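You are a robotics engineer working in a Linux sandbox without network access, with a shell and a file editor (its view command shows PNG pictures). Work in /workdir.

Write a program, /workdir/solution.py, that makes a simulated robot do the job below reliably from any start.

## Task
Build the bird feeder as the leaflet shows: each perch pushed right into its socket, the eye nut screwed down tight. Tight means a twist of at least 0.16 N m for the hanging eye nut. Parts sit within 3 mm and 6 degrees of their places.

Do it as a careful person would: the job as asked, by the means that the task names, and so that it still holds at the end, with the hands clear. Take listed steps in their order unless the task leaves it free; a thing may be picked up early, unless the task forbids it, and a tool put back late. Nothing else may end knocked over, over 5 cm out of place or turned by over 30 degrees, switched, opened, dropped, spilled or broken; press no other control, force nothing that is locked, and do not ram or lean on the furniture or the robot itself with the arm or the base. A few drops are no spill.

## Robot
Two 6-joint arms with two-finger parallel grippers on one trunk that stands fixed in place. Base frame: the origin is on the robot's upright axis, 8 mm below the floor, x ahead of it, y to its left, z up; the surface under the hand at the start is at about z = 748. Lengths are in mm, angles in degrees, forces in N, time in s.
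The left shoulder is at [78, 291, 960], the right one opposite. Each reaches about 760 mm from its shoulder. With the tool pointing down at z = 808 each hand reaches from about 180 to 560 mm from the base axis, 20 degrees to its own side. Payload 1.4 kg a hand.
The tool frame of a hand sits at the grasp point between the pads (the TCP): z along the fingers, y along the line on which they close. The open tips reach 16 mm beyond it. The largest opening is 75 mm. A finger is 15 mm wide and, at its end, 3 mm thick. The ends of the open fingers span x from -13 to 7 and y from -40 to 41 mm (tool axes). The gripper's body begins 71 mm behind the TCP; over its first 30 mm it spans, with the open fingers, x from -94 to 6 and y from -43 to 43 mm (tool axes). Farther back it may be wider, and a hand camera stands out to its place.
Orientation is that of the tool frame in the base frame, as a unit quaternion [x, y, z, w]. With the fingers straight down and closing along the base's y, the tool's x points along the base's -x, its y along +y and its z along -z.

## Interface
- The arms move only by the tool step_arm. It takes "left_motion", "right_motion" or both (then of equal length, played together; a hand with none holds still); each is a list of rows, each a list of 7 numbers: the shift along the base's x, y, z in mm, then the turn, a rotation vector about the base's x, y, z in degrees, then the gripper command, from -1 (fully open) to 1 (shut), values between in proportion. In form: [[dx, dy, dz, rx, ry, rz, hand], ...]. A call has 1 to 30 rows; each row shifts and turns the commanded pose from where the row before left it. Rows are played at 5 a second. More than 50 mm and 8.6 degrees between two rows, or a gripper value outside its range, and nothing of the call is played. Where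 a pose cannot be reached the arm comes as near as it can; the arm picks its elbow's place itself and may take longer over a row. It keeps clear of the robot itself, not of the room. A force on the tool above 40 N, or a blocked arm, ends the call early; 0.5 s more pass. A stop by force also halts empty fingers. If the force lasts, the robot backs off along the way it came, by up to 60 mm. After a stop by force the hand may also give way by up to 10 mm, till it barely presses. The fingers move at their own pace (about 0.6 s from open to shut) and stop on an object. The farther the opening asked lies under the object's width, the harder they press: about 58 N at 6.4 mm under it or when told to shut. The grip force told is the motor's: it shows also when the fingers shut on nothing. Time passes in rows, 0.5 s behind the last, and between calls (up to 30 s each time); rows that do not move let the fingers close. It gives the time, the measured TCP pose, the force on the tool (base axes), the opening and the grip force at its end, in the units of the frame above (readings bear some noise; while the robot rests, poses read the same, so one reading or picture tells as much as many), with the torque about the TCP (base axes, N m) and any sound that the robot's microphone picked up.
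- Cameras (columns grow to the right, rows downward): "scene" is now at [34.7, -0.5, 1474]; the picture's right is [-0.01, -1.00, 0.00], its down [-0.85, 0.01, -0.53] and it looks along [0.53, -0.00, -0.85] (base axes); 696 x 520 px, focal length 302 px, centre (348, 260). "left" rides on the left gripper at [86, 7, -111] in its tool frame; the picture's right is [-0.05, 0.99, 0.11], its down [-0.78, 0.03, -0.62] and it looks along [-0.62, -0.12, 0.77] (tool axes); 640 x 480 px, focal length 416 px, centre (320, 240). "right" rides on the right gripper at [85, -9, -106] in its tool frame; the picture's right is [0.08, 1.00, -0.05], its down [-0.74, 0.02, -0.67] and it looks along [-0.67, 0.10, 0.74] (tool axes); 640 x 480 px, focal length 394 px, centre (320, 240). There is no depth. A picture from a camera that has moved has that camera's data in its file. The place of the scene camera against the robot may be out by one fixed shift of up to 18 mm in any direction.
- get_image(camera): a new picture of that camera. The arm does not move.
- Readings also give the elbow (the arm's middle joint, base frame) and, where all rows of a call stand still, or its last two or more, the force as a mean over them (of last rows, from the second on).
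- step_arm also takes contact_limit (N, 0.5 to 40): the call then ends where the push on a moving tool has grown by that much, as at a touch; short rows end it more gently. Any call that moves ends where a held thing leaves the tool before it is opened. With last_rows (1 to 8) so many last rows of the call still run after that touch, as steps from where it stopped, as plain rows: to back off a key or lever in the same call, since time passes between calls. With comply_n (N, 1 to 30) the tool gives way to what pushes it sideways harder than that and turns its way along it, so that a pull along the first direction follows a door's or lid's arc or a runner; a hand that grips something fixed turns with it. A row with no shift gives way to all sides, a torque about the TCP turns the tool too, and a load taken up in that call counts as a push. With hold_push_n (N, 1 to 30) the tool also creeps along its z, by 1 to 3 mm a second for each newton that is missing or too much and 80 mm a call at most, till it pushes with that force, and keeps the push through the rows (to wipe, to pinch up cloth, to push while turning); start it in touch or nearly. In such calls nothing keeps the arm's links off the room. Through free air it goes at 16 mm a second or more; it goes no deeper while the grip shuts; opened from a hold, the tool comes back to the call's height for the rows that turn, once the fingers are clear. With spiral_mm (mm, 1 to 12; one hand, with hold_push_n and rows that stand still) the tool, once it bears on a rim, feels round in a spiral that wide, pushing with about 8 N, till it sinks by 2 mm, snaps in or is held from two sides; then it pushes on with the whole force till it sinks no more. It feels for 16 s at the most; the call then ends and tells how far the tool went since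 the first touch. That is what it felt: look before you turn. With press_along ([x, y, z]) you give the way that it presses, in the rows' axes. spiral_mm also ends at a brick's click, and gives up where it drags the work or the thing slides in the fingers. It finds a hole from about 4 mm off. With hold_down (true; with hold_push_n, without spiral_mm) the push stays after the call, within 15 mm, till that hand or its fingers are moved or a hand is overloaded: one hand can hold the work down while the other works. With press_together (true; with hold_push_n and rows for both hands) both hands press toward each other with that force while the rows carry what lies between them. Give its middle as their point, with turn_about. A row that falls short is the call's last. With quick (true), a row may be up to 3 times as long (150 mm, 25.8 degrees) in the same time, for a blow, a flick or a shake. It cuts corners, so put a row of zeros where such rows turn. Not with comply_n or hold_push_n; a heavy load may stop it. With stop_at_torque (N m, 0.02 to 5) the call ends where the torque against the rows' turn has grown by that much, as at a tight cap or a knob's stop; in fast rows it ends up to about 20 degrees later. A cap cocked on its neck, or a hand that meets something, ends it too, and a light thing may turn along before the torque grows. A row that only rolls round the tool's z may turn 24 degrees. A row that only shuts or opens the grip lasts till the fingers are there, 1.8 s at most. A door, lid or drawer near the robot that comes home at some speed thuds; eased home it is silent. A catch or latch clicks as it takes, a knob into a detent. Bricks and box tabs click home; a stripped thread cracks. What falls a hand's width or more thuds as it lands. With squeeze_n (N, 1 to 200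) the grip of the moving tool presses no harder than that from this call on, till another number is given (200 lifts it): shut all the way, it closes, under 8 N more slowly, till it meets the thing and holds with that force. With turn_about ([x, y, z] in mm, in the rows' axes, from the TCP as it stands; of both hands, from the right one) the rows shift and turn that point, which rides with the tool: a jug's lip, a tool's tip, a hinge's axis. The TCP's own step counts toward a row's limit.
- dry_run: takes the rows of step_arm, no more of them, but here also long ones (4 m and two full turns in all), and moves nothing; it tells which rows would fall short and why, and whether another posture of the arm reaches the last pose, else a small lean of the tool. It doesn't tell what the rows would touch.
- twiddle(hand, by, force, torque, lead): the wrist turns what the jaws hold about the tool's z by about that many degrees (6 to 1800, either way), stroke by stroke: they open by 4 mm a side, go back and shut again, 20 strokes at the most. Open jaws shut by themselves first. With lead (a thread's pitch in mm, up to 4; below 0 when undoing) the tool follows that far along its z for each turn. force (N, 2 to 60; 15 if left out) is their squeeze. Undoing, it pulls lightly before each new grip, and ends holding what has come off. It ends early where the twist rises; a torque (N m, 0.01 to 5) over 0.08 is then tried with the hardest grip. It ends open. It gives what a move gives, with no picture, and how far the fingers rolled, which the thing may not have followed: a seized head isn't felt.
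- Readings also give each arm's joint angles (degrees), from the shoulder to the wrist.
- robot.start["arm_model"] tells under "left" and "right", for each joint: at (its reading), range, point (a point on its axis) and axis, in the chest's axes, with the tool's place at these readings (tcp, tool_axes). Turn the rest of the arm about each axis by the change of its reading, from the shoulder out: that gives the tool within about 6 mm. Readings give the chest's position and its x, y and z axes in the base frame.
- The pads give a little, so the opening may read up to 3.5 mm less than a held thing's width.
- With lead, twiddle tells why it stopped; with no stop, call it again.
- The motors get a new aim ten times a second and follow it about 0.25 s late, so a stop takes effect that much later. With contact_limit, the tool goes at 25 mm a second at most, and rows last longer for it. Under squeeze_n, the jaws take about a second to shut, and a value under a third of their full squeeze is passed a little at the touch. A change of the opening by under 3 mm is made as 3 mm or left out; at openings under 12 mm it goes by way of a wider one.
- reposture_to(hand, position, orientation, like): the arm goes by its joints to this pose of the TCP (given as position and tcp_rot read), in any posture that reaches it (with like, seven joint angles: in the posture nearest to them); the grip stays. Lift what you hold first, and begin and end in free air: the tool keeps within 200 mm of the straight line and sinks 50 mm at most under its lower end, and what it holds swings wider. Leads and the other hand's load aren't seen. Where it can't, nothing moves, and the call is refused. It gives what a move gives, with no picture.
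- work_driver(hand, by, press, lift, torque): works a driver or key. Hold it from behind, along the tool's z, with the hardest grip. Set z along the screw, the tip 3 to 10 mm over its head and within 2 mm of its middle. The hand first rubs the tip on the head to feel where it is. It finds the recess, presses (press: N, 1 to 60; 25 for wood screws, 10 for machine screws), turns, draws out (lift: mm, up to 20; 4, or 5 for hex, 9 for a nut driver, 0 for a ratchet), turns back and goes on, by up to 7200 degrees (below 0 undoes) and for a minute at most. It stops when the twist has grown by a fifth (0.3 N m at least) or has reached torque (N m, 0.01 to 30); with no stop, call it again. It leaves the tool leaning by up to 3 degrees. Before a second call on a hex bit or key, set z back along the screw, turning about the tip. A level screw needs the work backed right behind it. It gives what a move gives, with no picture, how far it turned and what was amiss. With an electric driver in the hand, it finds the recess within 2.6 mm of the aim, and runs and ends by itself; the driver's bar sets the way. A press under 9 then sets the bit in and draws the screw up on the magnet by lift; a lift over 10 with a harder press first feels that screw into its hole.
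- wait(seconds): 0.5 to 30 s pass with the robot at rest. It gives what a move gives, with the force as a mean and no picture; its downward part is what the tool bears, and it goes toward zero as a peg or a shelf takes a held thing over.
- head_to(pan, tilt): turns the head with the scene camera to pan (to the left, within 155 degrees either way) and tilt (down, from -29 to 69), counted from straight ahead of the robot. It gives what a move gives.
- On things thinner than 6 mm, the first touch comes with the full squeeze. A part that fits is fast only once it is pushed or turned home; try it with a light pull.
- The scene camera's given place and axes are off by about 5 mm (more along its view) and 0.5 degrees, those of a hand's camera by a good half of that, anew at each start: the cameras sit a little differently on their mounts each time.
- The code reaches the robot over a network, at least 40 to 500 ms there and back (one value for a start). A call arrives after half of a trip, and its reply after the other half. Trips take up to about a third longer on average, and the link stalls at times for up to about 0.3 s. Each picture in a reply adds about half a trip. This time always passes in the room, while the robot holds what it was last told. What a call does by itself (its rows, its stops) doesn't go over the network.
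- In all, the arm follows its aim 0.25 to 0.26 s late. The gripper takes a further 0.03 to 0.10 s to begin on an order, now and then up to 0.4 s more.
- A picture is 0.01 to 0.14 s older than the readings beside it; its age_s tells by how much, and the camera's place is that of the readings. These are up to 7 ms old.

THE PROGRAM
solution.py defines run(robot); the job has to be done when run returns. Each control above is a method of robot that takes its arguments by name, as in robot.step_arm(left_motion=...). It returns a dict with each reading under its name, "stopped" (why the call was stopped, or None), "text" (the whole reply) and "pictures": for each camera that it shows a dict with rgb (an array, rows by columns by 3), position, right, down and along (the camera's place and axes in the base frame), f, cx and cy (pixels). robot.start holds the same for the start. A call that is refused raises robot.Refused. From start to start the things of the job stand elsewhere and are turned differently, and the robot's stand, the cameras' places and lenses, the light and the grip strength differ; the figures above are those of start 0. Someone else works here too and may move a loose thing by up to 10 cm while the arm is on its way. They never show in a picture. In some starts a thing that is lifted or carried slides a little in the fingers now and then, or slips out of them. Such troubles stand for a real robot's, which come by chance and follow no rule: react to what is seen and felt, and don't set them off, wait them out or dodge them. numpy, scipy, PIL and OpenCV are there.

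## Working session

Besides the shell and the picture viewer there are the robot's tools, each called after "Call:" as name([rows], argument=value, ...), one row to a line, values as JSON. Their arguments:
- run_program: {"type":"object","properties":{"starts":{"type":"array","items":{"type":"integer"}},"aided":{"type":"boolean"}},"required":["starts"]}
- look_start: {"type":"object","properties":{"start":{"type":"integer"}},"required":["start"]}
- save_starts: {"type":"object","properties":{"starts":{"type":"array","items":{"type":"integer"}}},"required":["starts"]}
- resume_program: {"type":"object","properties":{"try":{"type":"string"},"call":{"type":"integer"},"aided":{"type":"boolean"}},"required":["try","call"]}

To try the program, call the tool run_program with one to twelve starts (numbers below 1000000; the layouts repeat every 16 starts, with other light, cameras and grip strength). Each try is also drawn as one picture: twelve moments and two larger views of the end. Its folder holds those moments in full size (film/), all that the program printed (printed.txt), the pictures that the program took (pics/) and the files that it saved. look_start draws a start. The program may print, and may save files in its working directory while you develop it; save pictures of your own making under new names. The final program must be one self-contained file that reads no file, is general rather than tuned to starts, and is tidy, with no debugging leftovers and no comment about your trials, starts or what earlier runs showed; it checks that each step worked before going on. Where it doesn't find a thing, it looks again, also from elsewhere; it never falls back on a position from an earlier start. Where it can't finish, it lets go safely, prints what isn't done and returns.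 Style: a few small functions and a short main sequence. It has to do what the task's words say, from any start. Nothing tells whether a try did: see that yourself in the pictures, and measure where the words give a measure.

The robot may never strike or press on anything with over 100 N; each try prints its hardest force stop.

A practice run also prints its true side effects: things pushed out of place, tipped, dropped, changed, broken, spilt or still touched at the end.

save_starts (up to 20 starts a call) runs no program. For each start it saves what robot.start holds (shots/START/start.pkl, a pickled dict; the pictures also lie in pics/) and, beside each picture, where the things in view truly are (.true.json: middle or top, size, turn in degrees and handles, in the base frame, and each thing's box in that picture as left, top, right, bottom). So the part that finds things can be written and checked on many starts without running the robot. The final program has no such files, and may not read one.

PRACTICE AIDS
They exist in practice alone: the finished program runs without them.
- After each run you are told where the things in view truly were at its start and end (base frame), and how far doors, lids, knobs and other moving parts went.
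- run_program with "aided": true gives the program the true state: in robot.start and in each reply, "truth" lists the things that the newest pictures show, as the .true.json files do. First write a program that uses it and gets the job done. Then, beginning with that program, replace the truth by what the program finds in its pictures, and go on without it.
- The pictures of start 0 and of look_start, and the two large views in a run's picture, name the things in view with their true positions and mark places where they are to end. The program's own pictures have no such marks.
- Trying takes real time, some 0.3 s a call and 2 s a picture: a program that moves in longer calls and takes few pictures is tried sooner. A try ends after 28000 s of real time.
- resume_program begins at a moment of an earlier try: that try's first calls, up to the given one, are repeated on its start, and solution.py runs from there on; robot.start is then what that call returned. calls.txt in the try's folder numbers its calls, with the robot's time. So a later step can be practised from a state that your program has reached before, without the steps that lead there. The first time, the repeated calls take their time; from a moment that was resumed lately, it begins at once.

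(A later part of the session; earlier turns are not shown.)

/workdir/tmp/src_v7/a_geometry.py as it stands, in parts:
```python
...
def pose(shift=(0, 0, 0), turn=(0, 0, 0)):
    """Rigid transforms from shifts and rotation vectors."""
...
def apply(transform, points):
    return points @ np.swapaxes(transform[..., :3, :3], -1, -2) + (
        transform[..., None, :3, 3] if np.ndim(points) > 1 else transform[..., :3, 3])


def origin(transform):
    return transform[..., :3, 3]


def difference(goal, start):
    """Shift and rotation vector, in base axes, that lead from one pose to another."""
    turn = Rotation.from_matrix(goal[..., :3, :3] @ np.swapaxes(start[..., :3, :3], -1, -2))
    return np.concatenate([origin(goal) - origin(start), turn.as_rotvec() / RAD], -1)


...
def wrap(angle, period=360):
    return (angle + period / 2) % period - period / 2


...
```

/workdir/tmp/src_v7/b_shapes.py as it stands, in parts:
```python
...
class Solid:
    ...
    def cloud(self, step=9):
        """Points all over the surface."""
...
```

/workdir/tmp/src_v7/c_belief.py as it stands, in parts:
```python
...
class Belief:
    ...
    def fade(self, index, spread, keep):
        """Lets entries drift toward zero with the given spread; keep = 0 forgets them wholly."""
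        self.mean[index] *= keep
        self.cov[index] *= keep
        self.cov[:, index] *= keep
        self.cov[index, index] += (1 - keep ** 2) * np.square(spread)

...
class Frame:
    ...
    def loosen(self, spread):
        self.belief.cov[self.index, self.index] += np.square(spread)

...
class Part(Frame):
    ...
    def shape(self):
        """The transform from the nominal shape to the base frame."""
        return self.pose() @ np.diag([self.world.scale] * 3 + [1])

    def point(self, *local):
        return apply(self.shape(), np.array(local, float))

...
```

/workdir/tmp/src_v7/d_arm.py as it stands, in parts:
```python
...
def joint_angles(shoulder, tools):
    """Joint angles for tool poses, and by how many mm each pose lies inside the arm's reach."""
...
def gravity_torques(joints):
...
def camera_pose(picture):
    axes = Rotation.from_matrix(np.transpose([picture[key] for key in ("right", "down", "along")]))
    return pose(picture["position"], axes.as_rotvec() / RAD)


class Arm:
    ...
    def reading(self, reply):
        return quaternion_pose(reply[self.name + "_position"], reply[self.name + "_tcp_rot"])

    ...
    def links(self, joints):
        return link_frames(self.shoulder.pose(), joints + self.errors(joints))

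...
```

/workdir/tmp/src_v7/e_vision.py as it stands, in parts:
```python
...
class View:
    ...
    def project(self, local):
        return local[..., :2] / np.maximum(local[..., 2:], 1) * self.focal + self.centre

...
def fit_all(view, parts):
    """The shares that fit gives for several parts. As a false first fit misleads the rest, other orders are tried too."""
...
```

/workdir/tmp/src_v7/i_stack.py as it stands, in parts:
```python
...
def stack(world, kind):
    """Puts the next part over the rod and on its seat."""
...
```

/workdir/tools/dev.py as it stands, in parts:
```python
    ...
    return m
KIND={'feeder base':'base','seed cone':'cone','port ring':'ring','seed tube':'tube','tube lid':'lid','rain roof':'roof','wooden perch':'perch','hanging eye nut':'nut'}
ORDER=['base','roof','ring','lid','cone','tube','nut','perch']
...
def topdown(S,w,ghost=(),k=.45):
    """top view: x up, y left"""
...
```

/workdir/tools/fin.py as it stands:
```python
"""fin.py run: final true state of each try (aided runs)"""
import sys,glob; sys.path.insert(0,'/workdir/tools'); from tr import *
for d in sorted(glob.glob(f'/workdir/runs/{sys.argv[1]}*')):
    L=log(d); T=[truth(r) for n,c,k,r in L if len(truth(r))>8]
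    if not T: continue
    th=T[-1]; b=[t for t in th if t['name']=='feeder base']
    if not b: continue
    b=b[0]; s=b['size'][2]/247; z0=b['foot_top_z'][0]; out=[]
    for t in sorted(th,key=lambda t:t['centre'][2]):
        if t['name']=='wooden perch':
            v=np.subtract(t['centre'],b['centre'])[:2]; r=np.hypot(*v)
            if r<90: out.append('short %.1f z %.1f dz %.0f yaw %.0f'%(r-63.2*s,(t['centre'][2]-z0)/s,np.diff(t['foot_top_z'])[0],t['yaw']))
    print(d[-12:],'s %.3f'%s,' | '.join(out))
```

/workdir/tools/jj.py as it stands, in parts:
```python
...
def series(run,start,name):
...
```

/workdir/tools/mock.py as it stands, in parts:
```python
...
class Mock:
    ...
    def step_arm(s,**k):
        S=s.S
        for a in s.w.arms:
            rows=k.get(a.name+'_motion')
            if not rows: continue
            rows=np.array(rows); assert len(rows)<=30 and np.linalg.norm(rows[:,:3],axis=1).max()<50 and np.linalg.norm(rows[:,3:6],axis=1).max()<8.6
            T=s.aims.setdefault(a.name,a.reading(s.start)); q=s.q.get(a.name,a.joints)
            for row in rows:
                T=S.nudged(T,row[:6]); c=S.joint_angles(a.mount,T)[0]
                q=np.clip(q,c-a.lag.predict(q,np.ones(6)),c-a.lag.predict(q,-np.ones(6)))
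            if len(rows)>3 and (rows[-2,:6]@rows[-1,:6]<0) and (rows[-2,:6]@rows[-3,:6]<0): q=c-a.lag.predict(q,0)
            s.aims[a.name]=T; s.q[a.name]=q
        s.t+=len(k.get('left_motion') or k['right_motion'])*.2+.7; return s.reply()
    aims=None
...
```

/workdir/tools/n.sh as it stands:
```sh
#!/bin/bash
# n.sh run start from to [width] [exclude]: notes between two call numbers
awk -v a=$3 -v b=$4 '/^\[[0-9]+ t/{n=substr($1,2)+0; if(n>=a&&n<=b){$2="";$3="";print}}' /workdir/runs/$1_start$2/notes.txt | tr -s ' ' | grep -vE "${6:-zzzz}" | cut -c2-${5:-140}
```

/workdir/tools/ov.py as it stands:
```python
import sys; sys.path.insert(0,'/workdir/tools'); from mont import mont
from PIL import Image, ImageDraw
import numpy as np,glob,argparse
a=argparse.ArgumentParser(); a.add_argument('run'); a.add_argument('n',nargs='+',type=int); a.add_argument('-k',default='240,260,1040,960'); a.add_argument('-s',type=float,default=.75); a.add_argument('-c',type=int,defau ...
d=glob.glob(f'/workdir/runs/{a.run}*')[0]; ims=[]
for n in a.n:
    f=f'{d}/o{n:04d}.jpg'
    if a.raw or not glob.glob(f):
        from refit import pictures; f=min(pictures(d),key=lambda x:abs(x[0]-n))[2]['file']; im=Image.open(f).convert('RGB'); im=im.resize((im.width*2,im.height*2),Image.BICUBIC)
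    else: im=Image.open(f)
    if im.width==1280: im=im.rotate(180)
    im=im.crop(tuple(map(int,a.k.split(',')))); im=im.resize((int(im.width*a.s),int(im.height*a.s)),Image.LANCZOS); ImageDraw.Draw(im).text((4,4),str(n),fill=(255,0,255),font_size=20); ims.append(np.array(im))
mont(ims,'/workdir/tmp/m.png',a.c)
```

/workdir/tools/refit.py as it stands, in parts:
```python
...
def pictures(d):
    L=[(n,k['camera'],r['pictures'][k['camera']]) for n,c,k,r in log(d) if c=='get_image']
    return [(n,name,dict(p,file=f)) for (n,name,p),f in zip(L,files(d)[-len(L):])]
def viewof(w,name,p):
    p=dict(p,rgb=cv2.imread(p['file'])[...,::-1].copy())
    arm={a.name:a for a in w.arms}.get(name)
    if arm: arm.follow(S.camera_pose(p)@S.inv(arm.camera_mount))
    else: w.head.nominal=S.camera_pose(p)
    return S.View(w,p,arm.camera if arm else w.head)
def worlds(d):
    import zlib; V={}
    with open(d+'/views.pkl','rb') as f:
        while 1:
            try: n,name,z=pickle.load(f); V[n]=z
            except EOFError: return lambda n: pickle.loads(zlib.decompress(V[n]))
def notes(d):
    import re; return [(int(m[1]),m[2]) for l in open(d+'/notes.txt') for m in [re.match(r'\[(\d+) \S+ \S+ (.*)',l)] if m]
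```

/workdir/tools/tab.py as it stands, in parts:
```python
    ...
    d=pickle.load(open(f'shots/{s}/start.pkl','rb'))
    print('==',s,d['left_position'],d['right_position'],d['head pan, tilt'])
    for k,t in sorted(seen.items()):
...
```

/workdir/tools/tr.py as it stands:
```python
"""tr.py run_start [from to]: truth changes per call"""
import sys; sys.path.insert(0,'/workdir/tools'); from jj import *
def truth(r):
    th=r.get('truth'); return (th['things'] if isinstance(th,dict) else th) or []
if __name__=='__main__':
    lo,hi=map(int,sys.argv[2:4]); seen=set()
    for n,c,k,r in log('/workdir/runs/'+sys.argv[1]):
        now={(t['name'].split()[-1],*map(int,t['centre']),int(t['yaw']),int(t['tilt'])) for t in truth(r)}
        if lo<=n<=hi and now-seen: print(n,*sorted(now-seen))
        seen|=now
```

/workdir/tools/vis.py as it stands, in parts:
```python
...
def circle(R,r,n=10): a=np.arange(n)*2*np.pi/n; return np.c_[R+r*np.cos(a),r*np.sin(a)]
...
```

```bash
cd /workdir && ls runs/034_start18/film; python tools/ov.py 034_start18 41 40 -k 0,0,1280,960 -s 0.5 -c 2; python - <<'E'
import cv2,glob,numpy as np
f=sorted(glob.glob('/workdir/runs/034_start18/film/*'))
a=cv2.imread('/workdir/tmp/m.png'); b=[cv2.imread(x) for x in f[1:3]]
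b=np.hstack([cv2.resize(x,(640,int(640*x.shape[0]/x.shape[1]))) for x in b]); 
cv2.imwrite('/workdir/tmp/m.png',np.vstack([a,b]))
E
```

```text
00_0s.png
01_18s.png
02_41s.png
03_67s.png
04_90s.png
05_124s.png
06_149s.png
07_189s.png
08_240s.png
09_266s.png
10_290s.png
11_305s.png
```

View /workdir/tmp/m.png

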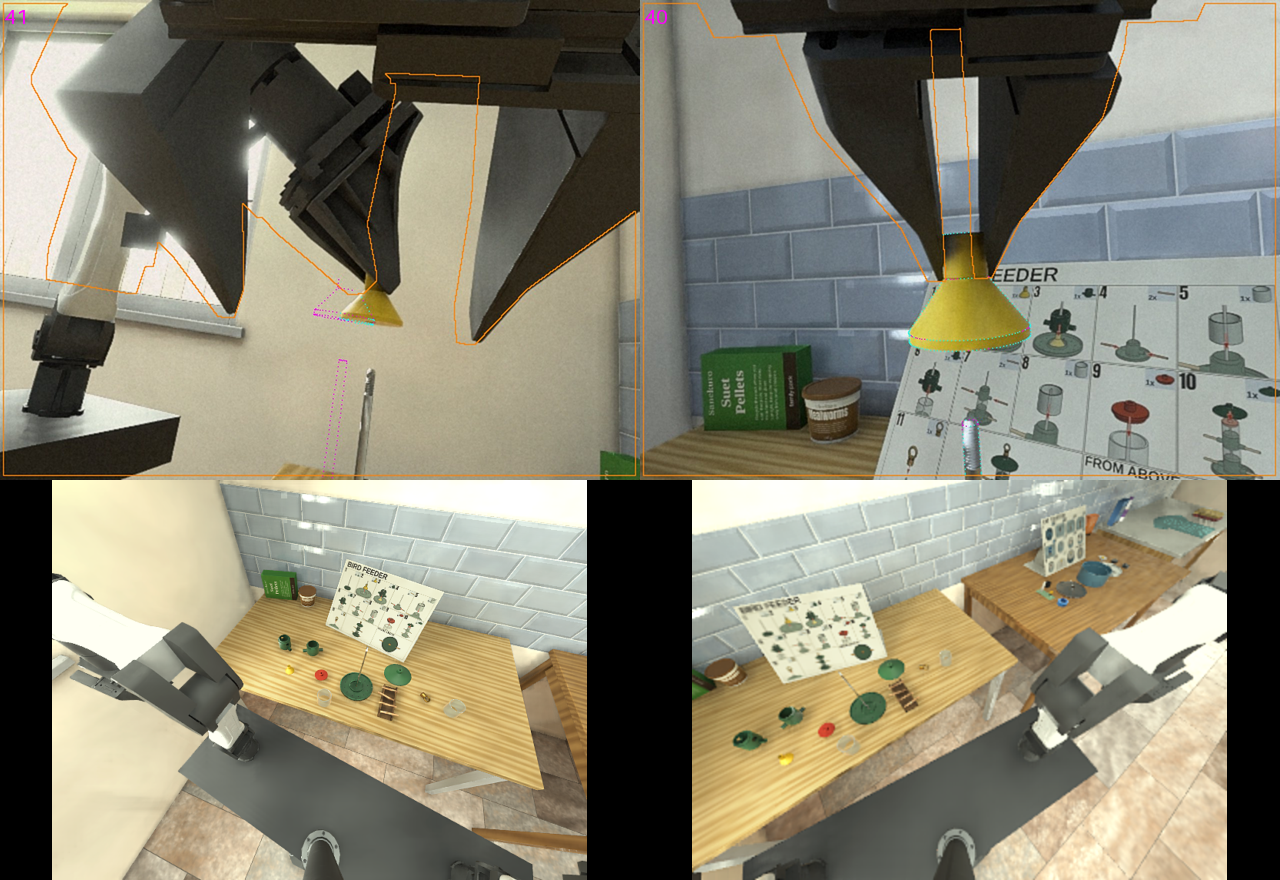

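```bash
cd /workdir && cat > tmp/q.py <<'E'
import sys; sys.path.insert(0,'/workdir/tools'); from refit import *
from tr import truth
d='/workdir/runs/034_start18'; W=worlds(d)
w=W(41); a=w.arms[1]; B=w.belief
print(a.joints,'off',B.mean[a.offsets],np.sqrt(np.diag(B.cov))[a.offsets]); print('sh',B.mean[a.shoulder.index],'cam',B.mean[a.camera.index],'sag',B.mean[a.sag])
print([S.origin(f).round() for f in a.links(a.joints)], S.gravity_torques(a.joints))
seen={}
for n,c,k,r in log(d):
    for t in truth(r): seen[t['name']]=t
    if n in(30,39,42): print(n,r['right_contact_force'],r['right_torque'],r['right_joint angles'])
for k,t in seen.items():
    if k not in dev.KIND: print(k,t['centre'],t['size'],t['yaw'],t['tilt'])
cv2.imwrite('/workdir/tmp/m.png',dev.topdown(S,w,k=.6))
E
python tmp/q.py
```

```text
[ 14.57  52.16  30.83  81.41 -59.99 -77.72] off [ 0.39 -0.81  0.69  4.6  -0.84 -2.29] [0.32 0.27 0.6  0.61 0.27 0.31]
sh [15.27 -6.17 -3.56 -0.07 -0.43  0.14] cam [-2.77 -0.05  0.71  0.59  0.04  0.37] sag [0.   0.02 0.04 0.4  0.5  0.  ]
[array([  75., -306.,  956.]), array([  95., -301.,  957.]), array([ 293., -247., 1122.]), array([ 521., -186., 1212.]), array([ 534., -183., 1140.]), array([ 534., -183., 1140.]), array([ 517.,  -60., 1020.])] [ 0.   10.94  4.71  0.32  0.52  0.  ]
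30 [1.3, -1.5, 0.5] [-0.07, 0.04, -0.02] [-94.7, -15.7, 0.0, 98.4, 78.3, 90.4, 0.3]
39 [7.4, 2.3, 1.1] [0.0, -0.18, -0.06] [14.5, 52.1, 0.0, 30.9, 81.1, 29.9, -77.5]
42 [3.4, 1.1, 0.5] [0.02, -0.29, 0.01] [14.6, 52.1, 0.0, 31.0, 81.2, 29.9, -77.5]
perch rest [483.0, -28.0, 747.0] [57.0, 152.0, 14.0] -81.0 0
leaflet [844.0, 174.0, 878.0] [438.0, 201.0, 276.0] -97.0 0
mealworms pot [895.0, 581.0, 781.0] [100.0, 100.0, 83.0] -62.0 0
```

View /workdir/tmp/m.png

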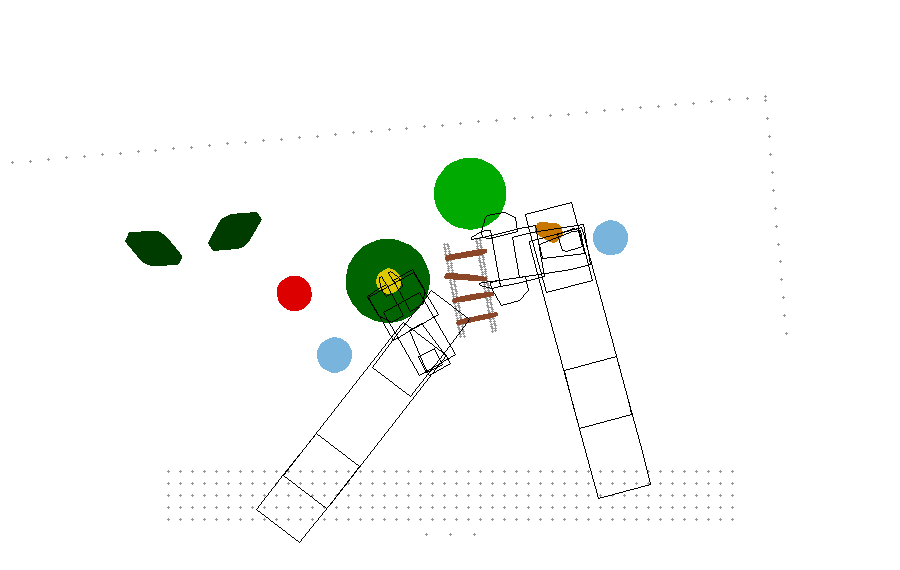

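View /workdir/runs/034_start18/film/05_124s.png

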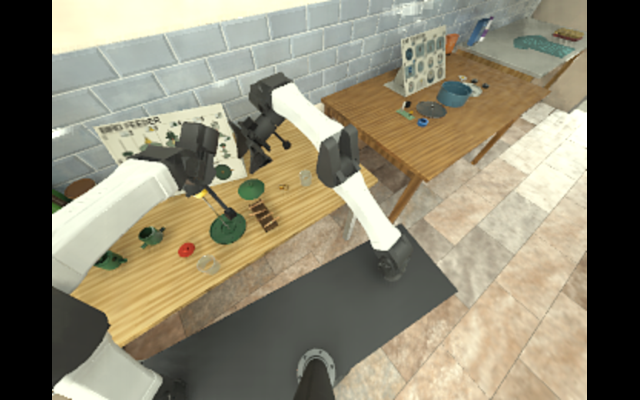

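```bash
cd /workdir && cat > tmp/q.py <<'E'
import sys; sys.path.insert(0,'/workdir/tools'); from refit import *
from tr import truth
d='/workdir/runs/034_start18'; W=worlds(d); P={n:(name,p) for n,name,p in pictures(d)}
seen={}
for n,c,k,r in log(d):
    if n<31:
        for t in truth(r): seen[t['name'],tuple(t['centre'])]=t
w=W(32); print(w.scale,w.level)
for p in w.parts:
    c=p.cloud(); c=(c.min(0)+c.max(0))/2
    t=min((t for t in seen.values() if dev.KIND.get(t['name'])==p.kind),key=lambda t:S.norm(c-t['centre']))
    print(p.kind,t['centre'],c-t['centre'])
for n in (21,23,25,27,29,41,46,57):
    w=W(32) if n<32 else W(n); a=w.arms[1]
    v=viewof(w,*P[n]); before=a.camera.pose()
    a.camera.loosen((10,10,10,3,3,3)); sh=S.fit_all(v,w.parts)
    print(n,a.joints,S.difference(a.camera.pose(),before),[round(s,2) for s in sh.values() if s is not None])
E
python tmp/q.py; grep -c . runs/034_start18/notes.txt; tools/n.sh 034 18 62 400 150 | grep " right " | head -20
```

```text
0.9918474617746483 746.9464752914128
base [492.0, 113.0, 861.0] [-11.24  -8.79   8.41]
roof [638.0, -26.0, 757.0] [-12.24  -7.27   7.49]
ring [544.0, 505.0, 768.0] [ -9.64 -10.62   7.66]
ring [575.0, 369.0, 768.0] [-11.63  -9.57   7.66]
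lid [471.0, 269.0, 751.0] [-11.04  -8.72   7.7 ]
cone [430.0, 407.0, 757.0] [-9.89 -9.73  7.2 ]
tube [563.0, -261.0, 764.0] [-10.98  -6.21   7.5 ]
perch [498.0, -12.0, 754.0] [-10.96 -13.84   6.59]
perch [431.0, -48.0, 755.0] [-13.43   3.43   5.82]
nut [574.0, -158.0, 747.0] [-12.83  -5.99  11.09]
perch [537.0, -19.0, 755.0] [-13.41  -7.83   8.69]
perch [465.0, -30.0, 755.0] [-12.06  -8.32   7.34]
tube [367.0, 202.0, 764.0] [-10.23  -8.67   7.5 ]
21 [28.37 16.62 64.96 78.67  0.14  0.69] [-0.06  0.26 -2.46  0.13  0.01  0.03] [np.float64(0.88), np.float64(0.95), np.float64(0.83), np.float64(0.82), np.float64(0.83), np.float64(0.86), np.float64(0.82), np.float64(0.82), np.float64(0.89), np.float64(0.92), np.float64(0.79)]
23 [ 35.39 -16.56  98.95  78.07  -0.08   0.39] [-0.38  1.44 -0.21  0.31 -0.05 -0.19] [np.float64(0.83), np.float64(0.95), np.float64(0.71), np.float64(0.84), np.float64(0.83), np.float64(0.85), np.float64(0.86), np.float64(0.81), np.float64(0.83), np.float64(0.76)]
25 [-5.35 16.51 65.59 76.79 -0.14 -0.8 ] [ 0.62  1.55  4.07 -0.33  0.31  0.15] [np.float64(0.97), np.float64(0.96), np.float64(0.86), np.float64(0.99)]
27 [-10.   -16.3   99.    78.32   0.19  -0.09] [0.92 2.29 1.6  0.   0.02 0.35] [np.float64(0.95), np.float64(0.85), np.float64(0.78), np.float64(0.88), np.float64(0.87), np.float64(0.71), np.float64(0.88)]
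29 [-34.79 -16.7   98.26  77.75  -0.19   0.07] [ 4.31  1.49  8.19 -0.06  1.1   0.41] [np.float64(0.85)]
41 [ 14.57  52.16  30.83  81.41 -59.99 -77.72] [-6.04  1.6  17.54 -2.82 -0.05  2.92] [np.float64(0.9), np.float64(0.74)]
46 [ 14.56  52.13  30.95  81.4  -59.99 -77.72] [  7.38 -11.23  -6.53   1.12   1.49   5.15] [np.float64(0.92), np.float64(0.86)]
57 [ 14.56  52.13  30.96  81.39 -59.98 -77.71] [-6.08 -3.89 -6.31  1.29  0.92  2.28] [np.float64(0.67), np.float64(0.78)]
157
68 look68 right base:.01/0! cone:.57/3
73 look73 right base:.01/1! cone:.54/6
80 look80 right base:.01/0! cone:.51/3
88 look88 right base:.01/0!
106 TROUBLE the right arm is held back
```

```bash
cd /workdir && cat > tmp/q.py <<'E'
import sys; sys.path.insert(0,'/workdir/tools'); from refit import *
for d in sorted(glob.glob('/workdir/runs/03[124]_start*')):
    run,start=os.path.basename(d).split('_start')
    if start=='25': continue
    N=notes(d); sb={n+1 for n,t in N if t.startswith('stand by')}|{n+2 for n,t in N if t.startswith('stand by')}
    try: W=worlds(d)
    except Exception: continue
    for name in('left','right'):
        for n,cs,q,q1,r in series(run,start,name):
            lag=cs[-1]-q1
            if n in sb and len(cs)<31 and abs(q1-q).max()>10 and (abs(lag).max()>1.35 or q1[2]<40):
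                print(run,start,name[0],n,q1.round(),lag,'dir',np.sign(cs[-1]-cs[-3]).astype(int),[t[:50] for m,t in N if n<m<n+6 and 'look' in t and name in t][:1])
E
python tmp/q.py
```

```text
Traceback (most recent call last):
  File "/workdir/tmp/q.py", line 5, in <module>
    N=notes(d); sb={n+1 for n,t in N if t.startswith('stand by')}|{n+2 for n,t in N if t.startswith('stand by')}
  File "/workdir/tools/refit.py", line 20, in notes
    import re; return [(int(m[1]),m[2]) for l in open(d+'/notes.txt') for m in [re.match(r'\[(\d+) \S+ \S+ (.*)',l)] if m]
                                                 ~~~~^^^^^^^^^^^^^^^^
FileNotFoundError: [Errno 2] No such file or directory: '/workdir/runs/031_start0/notes.txt'
```

```bash
cd /workdir && sed -i "s/    if start=='25': continue/    if start=='25' or not os.path.exists(d+'\/notes.txt'): continue/" tmp/q.py && python tmp/q.py
```

```text
032 15 r 307 [ 22.  70.  34.  52. -60. -65.] [ 0.11  0.37 -0.77  0.42 -0.34  0.38] dir [ 1  1 -1 -1 -1  1] []
032 15 r 349 [ 41.  35.  94. -12. -18.  -9.] [ 0.18 -1.48  1.02 -0.98  0.31  0.26] dir [ 1 -1  1 -1  1  1] []
034 18 r 39 [ 15.  52.  31.  81. -60. -77.] [ 0.05 -0.74  1.43  2.41 -0.45 -0.2 ] dir [ 1  1 -1  1 -1 -1] ['  look41 right base:.04/1! cone:.59/19']
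034 31 r 68 [ 14.  44.  40.  69. -59. -64.] [ 0.13  1.78 -3.28  2.39 -0.45 -0.44] dir [ 1  1 -1 -1 -1 -1] ['  look70 right base:.97/4 cone:.92/11']
034 31 r 478 [ 39.  28.  74.  15. -20. -11.] [-0.05  1.41 -0.87 -0.33 -0.3  -0.4 ] dir [ 1  1 -1 -1 -1 -1] ['  look480 right base:.96/6 tube:.90/12 lid:.84/4 r']
034 31 r 555 [ 27.  29.  43.  68. -31. -33.] [ 0.29 -0.68  2.17 -1.3  -0.29 -0.05] dir [ 1  1 -1 -1 -1 -1] ['  look558 right roof:.87/6 nut:.83/26']
```

```bash
cd /workdir && cat > tmp/q.py <<'E'
import sys; sys.path.insert(0,'/workdir/tools'); from refit import *
for start,ns in (('31',(68,478,555)),('18',(39,))):
    d='/workdir/runs/034_start'+start; L=log(d); a=worlds(d)(4).arms[1]
    for n,cs,q,q1,r in series('034',start,'right'):
        if n in ns:
            print(start,n,'last cmds'); print(cs[-4:]); print(r['text'][:260].replace('\n',' | '))
            for m,c,k,rr in L:
                if n-1<=m<=n+6 and 'right_position' in rr: print('  ',m,c,rr['t'],len(k.get('right_motion') or []),S.joint_angles(a.mount,a.reading(rr))[0])
E
python tmp/q.py
```

```text
31 68 last cmds
[[  3.77  39.68  42.93  71.84 -54.37 -58.34]
 [  7.82  41.98  40.64  71.62 -56.61 -60.75]
 [ 11.82  44.24  38.36  71.41 -58.83 -63.13]
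 [ 13.79  45.39  37.21  71.32 -59.93 -64.32]]
t: 157.6 | left_position: [530.9, 187.6, 1071.6] | left_tcp_rot: [-0.248, 0.856, 0.103, 0.442] | left_contact_force: [-2.5, 1.5, -2.2] | left_torque: [-0.01, -0.03, 0.0] | left_grip_width: 14.7 | left_gripper_force: 22.5 | left_joint angles: [23.6, 21.3, 0.0, 69.7, 49.3, 13
   67 step_arm 151.4 0 [-94.67 -16.25  98.88  77.55   0.51   0.51]
   68 step_arm 157.6 27 [ 13.67  43.61  40.49  68.94 -59.48 -63.88]
   71 step_arm 162.2 0 [ 13.77  44.04  39.44  69.64 -59.29 -63.96]
   72 step_arm 165.7 0 [ 13.77  44.07  39.33  69.72 -59.29 -63.96]
   73 step_arm 169.2 0 [ 13.77  44.05  39.38  69.68 -59.29 -63.96]
31 478 last cmds
[[ 29.91  25.82  75.29  19.26 -19.24 -10.19]
 [ 33.62  27.09  74.61  17.51 -19.83 -10.49]
 [ 37.3   28.35  73.94  15.78 -20.39 -10.8 ]
 [ 39.13  28.97  73.6   14.93 -20.67 -10.95]]
t: 1008.1 | left_position: [538.3, 191.4, 1054.6] | left_tcp_rot: [0.359, 0.823, -0.201, 0.392] | left_contact_force: [0.6, -0.8, -0.2] | left_torque: [0.02, 0.05, 0.06] | left_grip_width: 21.9 | left_gripper_force: 25.2 | left_joint angles: [3.6, 21.7, 0.0, 72.6, 44.5, 54.
   477 step_arm 1001.6 0 [-94.43 -17.01  98.88  77.82   0.36   0.45]
   478 step_arm 1008.1 29 [ 39.18  27.56  74.47  15.26 -20.37 -10.55]
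   481 step_arm 1012.7 0 [ 39.19  27.54  74.52  15.22 -20.37 -10.55]
   482 step_arm 1016.2 0 [ 39.2   27.55  74.5   15.23 -20.36 -10.54]
   483 step_arm 1019.7 0 [ 39.24  27.68  74.44  15.29 -20.4  -10.62]
31 555 last cmds
[[ 16.3   24.23  49.61  67.78 -28.55 -30.16]
 [ 20.8   25.86  47.65  67.39 -29.7  -31.38]
 [ 25.24  27.42  45.84  66.94 -30.82 -32.57]
 [ 27.43  28.23  44.86  66.76 -31.38 -33.16]]
t: 1180.8 | left_position: [474.2, 193.4, 1054.0] | left_tcp_rot: [0.044, 0.829, -0.047, 0.555] | left_contact_force: [1.4, -2.1, 0.9] | left_torque: [-0.01, -0.09, 0.04] | left_grip_width: 62.4 | left_gripper_force: 0.0 | left_joint angles: [17.2, -10.2, 0.0, 121.7, 1.0, 9
   554 step_arm 1175.0 0 [-94.87 -16.25  98.19  77.84  -0.02   0.15]
   555 step_arm 1180.8 25 [ 27.15  28.9   42.69  68.06 -31.09 -33.11]
   556 step_arm 1182.1 0 [ 27.17  28.87  42.72  68.05 -31.07 -33.09]
   559 step_arm 1187.9 0 [ 27.17  28.87  42.72  68.05 -31.07 -33.09]
   560 step_arm 1190.2 0 [ 27.17  28.87  42.72  68.05 -31.07 -33.09]
   561 step_arm 1191.2 0 [ 27.17  28.87  42.72  68.05 -31.07 -33.09]
18 39 last cmds
[[  4.5   44.9   38.82  82.71 -54.86 -70.42]
 [  8.57  47.41  36.32  82.9  -57.14 -73.34]
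 [ 12.59  49.82  34.02  83.01 -59.37 -76.2 ]
 [ 14.59  51.05  32.79  83.1  -60.48 -77.62]]
t: 90.1 | left_position: [483.4, 100.9, 1053.3] | left_tcp_rot: [-0.219, 0.853, 0.118, 0.458] | left_contact_force: [-2.6, 4.7, -3.1] | left_torque: [-0.09, 0.01, -0.04] | left_grip_width: 13.5 | left_gripper_force: 23.7 | left_joint angles: [38.2, 23.5, 0.0, 70.3, 55.7, 14
   38 step_arm 83.7 0 [-94.54 -15.72  98.36  78.37   0.55   0.46]
   39 step_arm 90.1 28 [ 14.54  51.79  31.36  80.7  -60.04 -77.41]
   42 step_arm 94.3 0 [ 14.56  52.16  30.94  81.33 -60.2  -77.7 ]
   43 step_arm 97.7 0 [ 14.55  51.88  31.49  80.91 -60.19 -77.44]
   44 step_arm 101.1 0 [ 14.56  52.13  31.01  81.28 -60.2  -77.7 ]
```

```bash
cd /workdir && cat > tmp/q.py <<'E'
import sys; sys.path.insert(0,'/workdir/tools'); from refit import *
d='/workdir/runs/034_start18'; W=worlds(d); P={n:(name,p) for n,name,p in pictures(d)}
print([(n,x[0][0]) for n,x in P.items() if x[0]=='right'])
out=[]
S.trace=lambda v,p,rows,share,sur: out.append(f'{p.kind}:{share:.2f}/{sur:.0f}')
for order in ((41,21,23,25,27,29,41),(21,41,23,25,27,29,41)):
    w=W(41); a=w.arms[1]; B=w.belief; joints=a.joints
    B.fade(a.shoulder.index,(9,9,9,.5,.9,.3),0); B.fade(a.offsets,(.5,.7,.7,2.5,2.5,2.5),0); B.fade(a.camera.index,(2,2,2,.3,.3,.3),0)
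    for n in order:
        v=viewof(w,*P[n]); out.clear()
        for p in ([p for p in w.parts if p.kind!='cone'] if n<32 else [w.arms[0].load,w.stack[0]]): S.fit(v,p)
        print(n,' '.join(out)); print('    ',B.mean[a.offsets],B.mean[a.shoulder.index],B.mean[a.camera.index])
E
python tmp/q.py
```

```text
[(21, 'r'), (23, 'r'), (25, 'r'), (27, 'r'), (29, 'r'), (41, 'r'), (46, 'r'), (49, 'r'), (57, 'r'), (60, 'r'), (68, 'r'), (73, 'r'), (80, 'r'), (88, 'r')]
41 cone:0.81/15 base:0.86/8
     [ 0.2  -0.38  0.02  5.29  3.02 -1.21] [-8.45  0.47 12.31 -0.09 -0.75  0.07] [ 0.47  0.65 -0.05  0.03  0.09  0.03]
21 base:0.79/21 roof:0.93/42 ring:0.80/7 ring:0.77/8 lid:0.81/4 perch:0.82/7 nut:0.54/10 perch:0.89/1 perch:0.93/5 tube:0.81/2
     [ 0.44 -0.11  0.08  4.1   0.04 -1.66] [  0.63 -17.14   5.26   0.     0.31   0.16] [ 1.9   3.02 10.82  0.22  0.33  0.14]
23 base:0.81/3 roof:0.84/20 ring:0.73/0 tube:0.82/9 perch:0.81/1 perch:0.85/5 nut:0.90/0 perch:0.83/0 perch:0.83/1 tube:0.74/0
     [ 0.49 -1.21  0.43  4.63  0.53 -1.57] [  5.84 -14.73   0.02   0.01   0.5    0.18] [ 1.31  4.33 10.76  0.35  0.73  0.53]
25 roof:0.98/13 tube:0.95/4 nut:0.83/1 perch:0.99/2
     [ 0.4  -1.1  -0.03  5.45  0.5  -1.77] [  8.08 -12.57  -2.18  -0.02  -0.12   0.14] [ 0.17  3.63 10.13  0.37  0.99  0.84]
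27 roof:0.94/12 tube:0.82/0 perch:0.90/0 perch:0.87/5 nut:0.90/2 perch:0.74/0 perch:0.90/1
     [ 0.33 -1.04 -0.37  5.96  0.45 -1.97] [ 10.49 -11.33  -3.53  -0.03  -0.3    0.12] [ 0.7   2.97 10.1   0.26  1.11  0.91]
29 tube:0.85/23
     [ 0.32 -0.96 -0.75  6.52  0.65 -2.11] [ 11.9  -10.03  -5.79   0.14  -0.46   0.12] [0.68 2.71 9.8  0.18 1.17 1.  ]
41 cone:0.87/3 base:0.88/5
     [ 0.33 -0.96 -0.82  6.54  0.62 -2.09] [ 11.81 -10.51  -7.61   0.12  -0.46   0.12] [0.77 3.63 9.57 0.23 1.18 0.99]
21 base:0.62/3 roof:0.95/4 ring:0.43/12 ring:0.80/26 lid:0.85/5 perch:0.87/3 nut:0.85/3 perch:0.86/2 perch:0.95/3 tube:0.74/3
     [ 0.66  0.24  0.34  3.61 -0.13 -1.69] [  9.8  -11.11   7.17   0.22   0.36   0.24] [ 0.48 -3.2   2.98  0.39  0.1   0.16]
41 cone:0.62/14 base:0.03/0
     [ 0.44 -0.19  0.53  4.15 -0.69 -2.04] [13.39 -7.45  4.4   0.13 -0.3   0.16] [-1.09 -4.65  3.69  0.62 -0.    0.18]
23 base:0.82/1 roof:0.96/4 ring:0.75/1 tube:0.85/1 perch:0.84/0 perch:0.85/5 nut:0.81/1 perch:0.80/0 perch:0.85/1 tube:0.80/1
     [ 0.41 -0.71  0.71  4.31 -0.58 -1.96] [14.4  -5.5   2.32  0.23 -0.28  0.15] [-1.04 -4.21  3.81  0.67  0.07  0.19]
25 roof:0.98/1 tube:0.95/7 nut:0.85/1 perch:0.99/2
     [ 0.31 -1.06  0.9   4.17 -0.74 -2.25] [12.91 -4.76  3.56 -0.22 -0.22  0.11] [-3.36 -3.75  4.38  0.7   0.17  0.43]
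27 base:0.86/2 roof:0.93/8 tube:0.81/2 perch:0.88/0 perch:0.90/3 nut:0.85/1 perch:0.78/0 perch:0.85/1
     [ 0.2  -1.28  0.73  4.5  -0.81 -2.34] [14.99 -4.5   2.4  -0.23 -0.27  0.07] [-1.82 -3.73  4.34  0.79  0.21  0.4 ]
29 tube:0.84/7
     [ 0.2  -1.2   0.59  4.72 -0.67 -2.41] [15.61 -3.51  1.73 -0.09 -0.34  0.07] [-1.95 -3.89  4.14  0.75  0.24  0.44]
41 cone:0.57/0 base:0.01/0
     [ 0.2  -1.2   0.62  4.67 -0.67 -2.42] [15.65 -3.53  1.72 -0.08 -0.34  0.07] [-1.87 -3.87  3.99  0.76  0.24  0.43]
```

```bash
cd /workdir && cat > tmp/q.py <<'E'
import sys; sys.path.insert(0,'/workdir/tools'); from refit import *
ims=[]
for st,n in (('18',41),('31',70)):
    d='/workdir/runs/034_start'+st; W=worlds(d); P={n:(name,p) for n,name,p in pictures(d)}
    w=W(n); v=viewof(w,*P[n]); im=v.rgb.copy(); eye=S.inv(v.camera.pose()); l=w.arms[0]
    pts=[S.origin(f) for f in l.links(l.joints)]+[w.stack[0].point(0,0,247)]
    for u in v.project(S.apply(eye,np.array(pts))): cv2.circle(im,tuple(u.astype(int)),4,(255,0,0),-1)
    ims.append(im); p=P[n][1]; print(p['f'],p['cx'],p['cy'],p.get('age_s'),w.belief.mean[w.arms[1].offsets],w.belief.mean[l.offsets],w.belief.mean[l.shoulder.index])
    a=w.arms[1]; print(a.camera_mount.round(2))
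    L={m:r for m,c,k,r in log(d)}; print(S.difference(S.camera_pose(p),a.reading(L[n+1])@a.camera_mount))
cv2.imwrite('/workdir/tmp/m.png',np.hstack(ims)[...,::-1])
E
python tmp/q.py
```

```text
431.0 320.0 240.0 0.101 [ 0.39 -0.81  0.69  4.6  -0.84 -2.29] [ 0.18  0.19  0.56  2.14  1.31 -2.81] [ 2.17 -3.52  6.63  0.17 -0.69  0.06]
[[   0.15   -0.73   -0.67   78.76]
 [   0.99    0.09    0.12   -4.93]
 [  -0.03   -0.68    0.73 -107.03]
 [   0.      0.      0.      1.  ]]
[ 0.08 -0.47  0.49 -0.2  -0.09 -0.05]
370.9 320.0 240.0 0.024 [-0.14 -0.59 -0.35  3.85  1.26  0.13] [-0.5   0.09  0.5  -0.77 -1.22  2.32] [-11.34 -13.75   4.41  -0.19  -0.77  -0.18]
[[   0.07   -0.75   -0.65   84.83]
 [   1.      0.09    0.     -8.7 ]
 [   0.06   -0.65    0.76 -109.91]
 [   0.      0.      0.      1.  ]]
[-0.62 -0.14 -0.19 -0.08  0.05  0.04]
```

View /workdir/tmp/m.png

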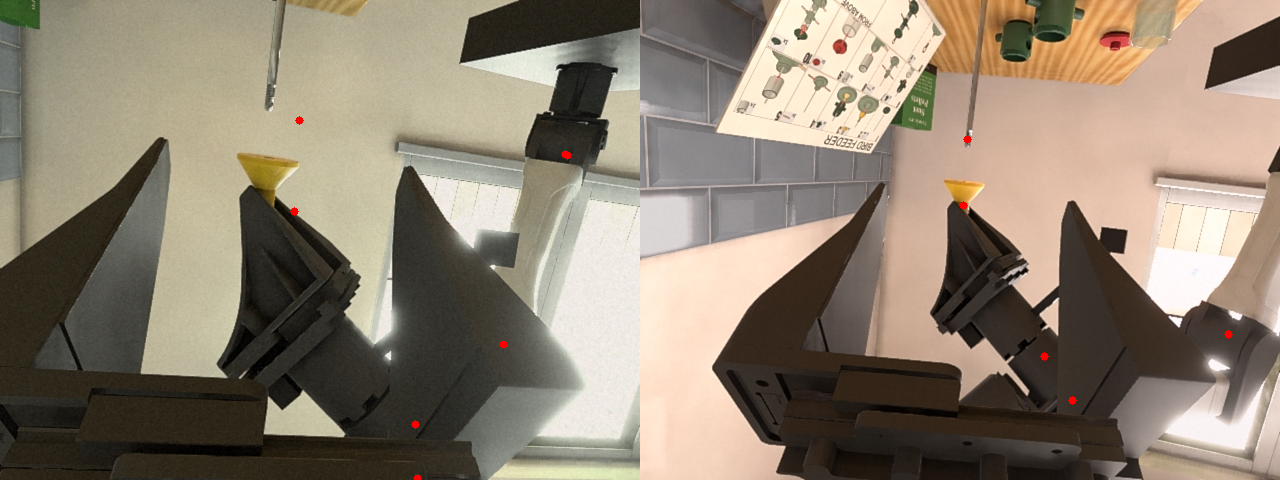

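```bash
cd /workdir && tools/n.sh 034 18 88 112 170; python tools/tr.py 034_start18 88 125; python tools/ov.py 034_start18 91 93 94 95 96 97 -k 0,0,1280,960 -s 0.5 -c 2 2>&1 | tail -1; ls runs/034_start18/o009* runs/034_start18/o010*
```

```text
88 look87 left base:.75/5 cone:.93/1
88 look88 right base:.01/0!
88 PLACED cone [-0.15 0.39 -0.47 0.67 1.06 -0.66]
88 CHECKPOINT cone call 88
88 STEP lower ring
88 FETCH ring 11.57 left 82.63 58.0
92 look91 left ring:.74/5 ring:.87/12
92 settle [-1.2 1.84 0.93 0.02 0.13 0.27]
94 look93 left ring:.88/8
94 settle [ 1.9 -0.79 -1. 0.06 -0.16 -0.2 ]
95 settle [-2.46 -1.05 -3.27 -0.2 0.4 -0.18]
96 settle [ 0.05 -1.13 1.81 -0.14 -0.05 -0.02]
97 grip ring 56.3 [ 2.43 -1.26 1.07 -0.14 -0.67 0.13]
99 STOPPED stopped in row 1 (left hand): the held thing left the tool; the commanded pose is now the measured one []
100 TROUBLE a move ended early (stopped in row 1 (left hand): the held thing left the tool; the commanded pose is now the measured one)
105 LAG [-5.07 -0.1 0.39 -0.05 -2.79 -2.04]
106 TROUBLE the right arm is held back
89 ('pot', 895, 581, 781, -62, 0)
97 ('ring', 572, 369, 768, -57, 1)
98 ('ring', 622, 393, 775, -67, 79)
99 ('ring', 638, 404, 768, -69, 90)
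runs/034_start18/o0091.jpg
runs/034_start18/o0093.jpgls: cannot access 'runs/034_start18/o010*': No such file or directory
```

```bash
cd /workdir && python tools/fin.py 034; cat > tools/nut.py <<'E'
"""nut.py run start..: the firm strokes: true turn of nut against base, base turn, nut height, reading, opening"""
import sys; sys.path.insert(0,'/workdir/tools'); from refit import *
from tr import truth
for st in sys.argv[2:]:
    d=f'/workdir/runs/{sys.argv[1]}_start{st}'; N=notes(d); T={}; cur={}; tot=None
    for n,c,k,r in log(d):
        for t in truth(r): cur[t['name']]=t
        if 'hanging eye nut' in cur and 'feeder base' in cur:
            rel=cur['hanging eye nut']['yaw']-cur['feeder base']['yaw']; tot=rel if tot is None else tot+S.wrap(rel-tot); T[n]=tot,cur['feeder base']['yaw']
    print('\nSTART',st); S0=[n for n,t in N if t.startswith('STROKE')]; end=T[max(T)] if T else None
    for n,t in N:
        if n>=S0[-4:][0] and t.startswith('STROKE'): print('\n ',S0.index(n),t,end=' ')
        if n>=S0[-3:][0] and t.startswith('twist'):
            a=t.split(); print(f'{T[n][0]-end[0]:.0f}/{T[n][1]-end[1]:.0f}:' if T else '',a[2].replace('0.','.'),sep='',end=' ')
E
python tools/nut.py 034 16 17 19 31
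```

```text
/034_start16 s 1.000 short 0.6 z 20.0 dz 12 yaw 57 | short 2.0 z 20.0 dz 15 yaw -123 | short 1.5 z 114.0 dz 15 yaw 58
/034_start17 s 0.955 short 0.8 z 18.8 dz 13 yaw -78 | short 0.0 z 18.8 dz 11 yaw -78 | short 1.4 z 113.0 dz 14 yaw 98 | short 0.4 z 113.0 dz 14 yaw -79
/034_start18 s 0.988 
/034_start19 s 1.045 short 1.5 z 19.1 dz 15 yaw -96 | short 0.3 z 19.1 dz 16 yaw -96 | short 0.3 z 113.0 dz 15 yaw -95 | short 0.2 z 113.0 dz 15 yaw 86
/034_start25 s 0.988 short 3.8 z 19.2 dz 15 yaw -153 | short 8.2 z 111.4 dz 19 yaw 163 | short 6.0 z 112.4 dz 15 yaw 166
/034_start31 s 1.049 short 1.0 z 19.1 dz 15 yaw 114 | short 1.4 z 19.1 dz 16 yaw 114 | short 2.6 z 113.5 dz 16 yaw 115 | short 1.4 z 113.5 dz 15 yaw 115

START 16

  16 STROKE True 0.86 29.9 
  17 STROKE False 0.69 5.6 164/32:.06 158/32:.14 151/32:.05 144/32:.06 137/32:.05 130/32:.04 123/32:.05 116/32:.07 109/32:.06 102/32:.05 95/32:.09 88/32:.01 81/32:.09 
  18 STROKE True 0.61 29.9 75/32:.1 67/32:.09 61/32:.1 54/32:.1 47/32:.04 40/32:.13 33/32:.29 27/32:.2 20/32:.25 15/31:.27 11/31:.35 11/31:.19 11/31:.18 
  19 STROKE False -0.1 5.6 0/18:.39 0/12:.26 0/6:.25 -1/1:.45 
START 17

  16 STROKE False 1.06 5.6 
  17 STROKE True 1.11 28.9 
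  18 STROKE False 0.78 5.2 117/0:.05 110/0:.09 103/0:.04 97/0:.1 89/0:.09 83/0:.05 76/0:.12 69/0:.11 62/0:.06 54/0:.05 47/0:.1 40/0:.04 34/0:.21 
  19 STROKE True 0.7 28.5 27/0:.11 20/0:.14 13/0:.28 7/0:.19 1/0:.52 
START 19

  15 STROKE True 1.24 31.9 
  16 STROKE False 1.05 6.2 
  17 STROKE True 0.93 31.9 
  18 STROKE False 0.71 5.9 36/4:.29 29/4:.21 22/4:.23 15/4:.31 9/4:.35 3/4:.46 0/0:.5 
START 31

  13 STROKE True 1.22 6.3 
  14 STROKE False 0.9 31.8 
  15 STROKE True 0.76 6.0 82/0:.12 75/0:.11 68/0:.12 61/0:.1 54/0:.1 47/0:.1 41/0:.13 33/0:.16 27/0:.27 20/0:.25 13/0:.21 6/0:.24 0/0:.35 
  16 STROKE False 0.63 31.5 -1/0:.21 -1/0:.06 
```

```bash
cd /workdir && cat tools/fin.py; for s in 16 17 19 31 25; do echo == $s; grep -E "slid|pushed|relaxed|PERCHED|oblique|TRUE UP" runs/034_start$s/notes.txt | cut -d' ' -f4- | tr -s ' ' | sed -E 's/\[ ?([-0-9.]+)[^]]*\]/\1/' | tr '\n' ' ' | sed 's/slid/\nslid/g'; echo; done
```

```text
"""fin.py run: final true state of each try (aided runs)"""
import sys,glob; sys.path.insert(0,'/workdir/tools'); from tr import *
for d in sorted(glob.glob(f'/workdir/runs/{sys.argv[1]}*')):
    L=log(d); T=[truth(r) for n,c,k,r in L if len(truth(r))>8]
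    if not T: continue
    th=T[-1]; b=[t for t in th if t['name']=='feeder base']
    if not b: continue
    b=b[0]; s=b['size'][2]/247; z0=b['foot_top_z'][0]; out=[]
    for t in sorted(th,key=lambda t:t['centre'][2]):
        if t['name']=='wooden perch':
            v=np.subtract(t['centre'],b['centre'])[:2]; r=np.hypot(*v)
            if r<90: out.append('short %.1f z %.1f dz %.0f yaw %.0f'%(r-63.2*s,(t['centre'][2]-z0)/s,np.diff(t['foot_top_z'])[0],t['yaw']))
    print(d[-12:],'s %.3f'%s,' | '.join(out))
== 16

slid 1.84 pushed 5.12 12.0 relaxed 3.04 oblique 0.86 PERCHED -0.2 89.7 
slid 0.74 pushed 3.85 12.0 relaxed 1.99 oblique -0.17 PERCHED -0.04 89.15 
slid 0.76 pushed 4.32 12.0 relaxed 2.47 oblique -1.65 PERCHED 0.31 90.87 
slid 1.12 pushed 4.43 12.0 relaxed 2.51 oblique -0.39 PERCHED 0.47 89.69 TRUE UP -0.46 
== 17

slid 2.07 pushed 5.31 12.0 relaxed 3.51 oblique -0.36 PERCHED 0.14 100.28 
slid 2.2 pushed 4.73 12.0 relaxed 3.18 oblique -1.36 PERCHED 0.08 99.65 
slid 0.85 pushed 5.56 12.0 relaxed 3.38 oblique -1.57 PERCHED -0.52 100.06 
slid 0.61 pushed 2.71 12.0 relaxed 1.36 oblique -2.32 PERCHED -1.76 100.33 TRUE UP -0.7 
== 19

slid 1.83 pushed 5.96 12.0 relaxed 3.38 oblique 0.15 PERCHED -0.24 -90.54 
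slid 2.45 pushed 5.17 12.0 relaxed 3.34 oblique 0.23 PERCHED -0.73 -90.02 
slid 0.84 pushed 4.02 12.0 relaxed 2.1 oblique -1.14 PERCHED -0.15 90.0 
slid 1.5 pushed 5.42 12.0 relaxed 2.52 oblique -1.08 PERCHED 0.23 89.77 TRUE UP -0.36 
== 31

slid 1.6 pushed 6.1 12.0 relaxed 3.3 oblique -0.52 PERCHED 0.05 89.13 
slid 1.83 pushed 5.06 12.0 relaxed 3.12 oblique 0.21 PERCHED -0.26 88.97 
slid 0.58 pushed 4.84 12.0 relaxed 3.16 oblique -0.64 PERCHED -0.02 -90.39 
slid 0.05 pushed 4.68 12.0 relaxed 1.65 oblique -1.96 PERCHED 0.36 -89.29 TRUE UP -1.24 
== 25

slid 4.06 pushed 7.79 12.0 relaxed 5.37 oblique 0.78 PERCHED -0.51 100.16 
slid 4.07 pushed 5.66 9.6 relaxed 3.46 oblique 0.95 PERCHED -0.4 99.92 
slid 0.92 pushed 4.42 12.0 relaxed 2.95 oblique 0.14 PERCHED 0.83 -79.71 
slid 1.09 pushed 5.1 12.0 relaxed 2.79 oblique -0.41 PERCHED 0.46 -80.23 TRUE UP 0.05 
```

```bash
cd /workdir && cat > tools/creep.py <<'E'
"""creep.py run start..: half distance between opposite perches minus 63.2 s, at the end of each step"""
import sys; sys.path.insert(0,'/workdir/tools'); from refit import *
from tr import truth
for st in sys.argv[2:]:
    d=f'/workdir/runs/{sys.argv[1]}_start{st}'; ck={n:t.split()[1] for n,t in notes(d) if t.startswith('CHECKPOINT')}; acc={0:[],1:[]}; out=[]
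    for n,c,k,r in log(d):
        th=truth(r); b=[t for t in th if t['name']=='feeder base']
        if b:
            b=b[0]; s=b['size'][2]/247
            for lv in (0,1):
                p=[t['centre'] for t in th if t['name']=='wooden perch' and np.hypot(*np.subtract(t['centre'],b['centre'])[:2])<72*s and abs((t['centre'][2]-b['foot_top_z'][0])/s-(20,114)[lv])<4]
                if len(p)==2: acc[lv].append(S.norm(np.subtract(*p))/2-63.2*s)
        if n in ck and acc[0]: out.append(ck[n][:9]+' '+'/'.join('%.1f'%a[-1] for a in acc.values() if a))
    print(st,', '.join(out),'END',['%.1f'%a[-1] for a in acc.values() if a])
E
python tools/creep.py 034 16 17 19 31
```

```text
16 second_pe 0.3, lower_tub 0.8, upper_rin 0.8, third_per 0.3, lining_up 0.3/0.8, upper_tub 0.3/0.3, lid 0.3/0.8, roof 0.3/0.8, eye_nut 0.3/0.8, tightenin 1.3/0.8 END ['1.3', '0.8']
17 second_pe 0.5, lower_tub 0.6, upper_rin 0.6, third_per 0.6, lining_up 0.6/0.5, upper_tub 0.6/0.7, lid 0.6/0.7, roof 0.6/0.7, eye_nut 0.6/0.7, tightenin 0.4/0.9 END ['0.4', '0.9']
19 second_pe 0.5, lower_tub 0.5, upper_rin 0.5, third_per 0.5, lining_up 0.5/0.5, upper_tub 0.5/0.5, lid 0.5/0.5, roof 0.5/0.5, eye_nut 0.5/0.5, tightenin 0.9/0.2 END ['0.9', '0.2']
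31 second_pe 0.2, lower_tub 0.2, upper_rin 0.2, third_per 0.7, lining_up 0.7/1.2, upper_tub 0.7/1.3, lid 0.7/1.3, roof 0.7/1.3, eye_nut 0.7/1.3, tightenin 1.2/2.0 END ['1.2', '2.0']
```

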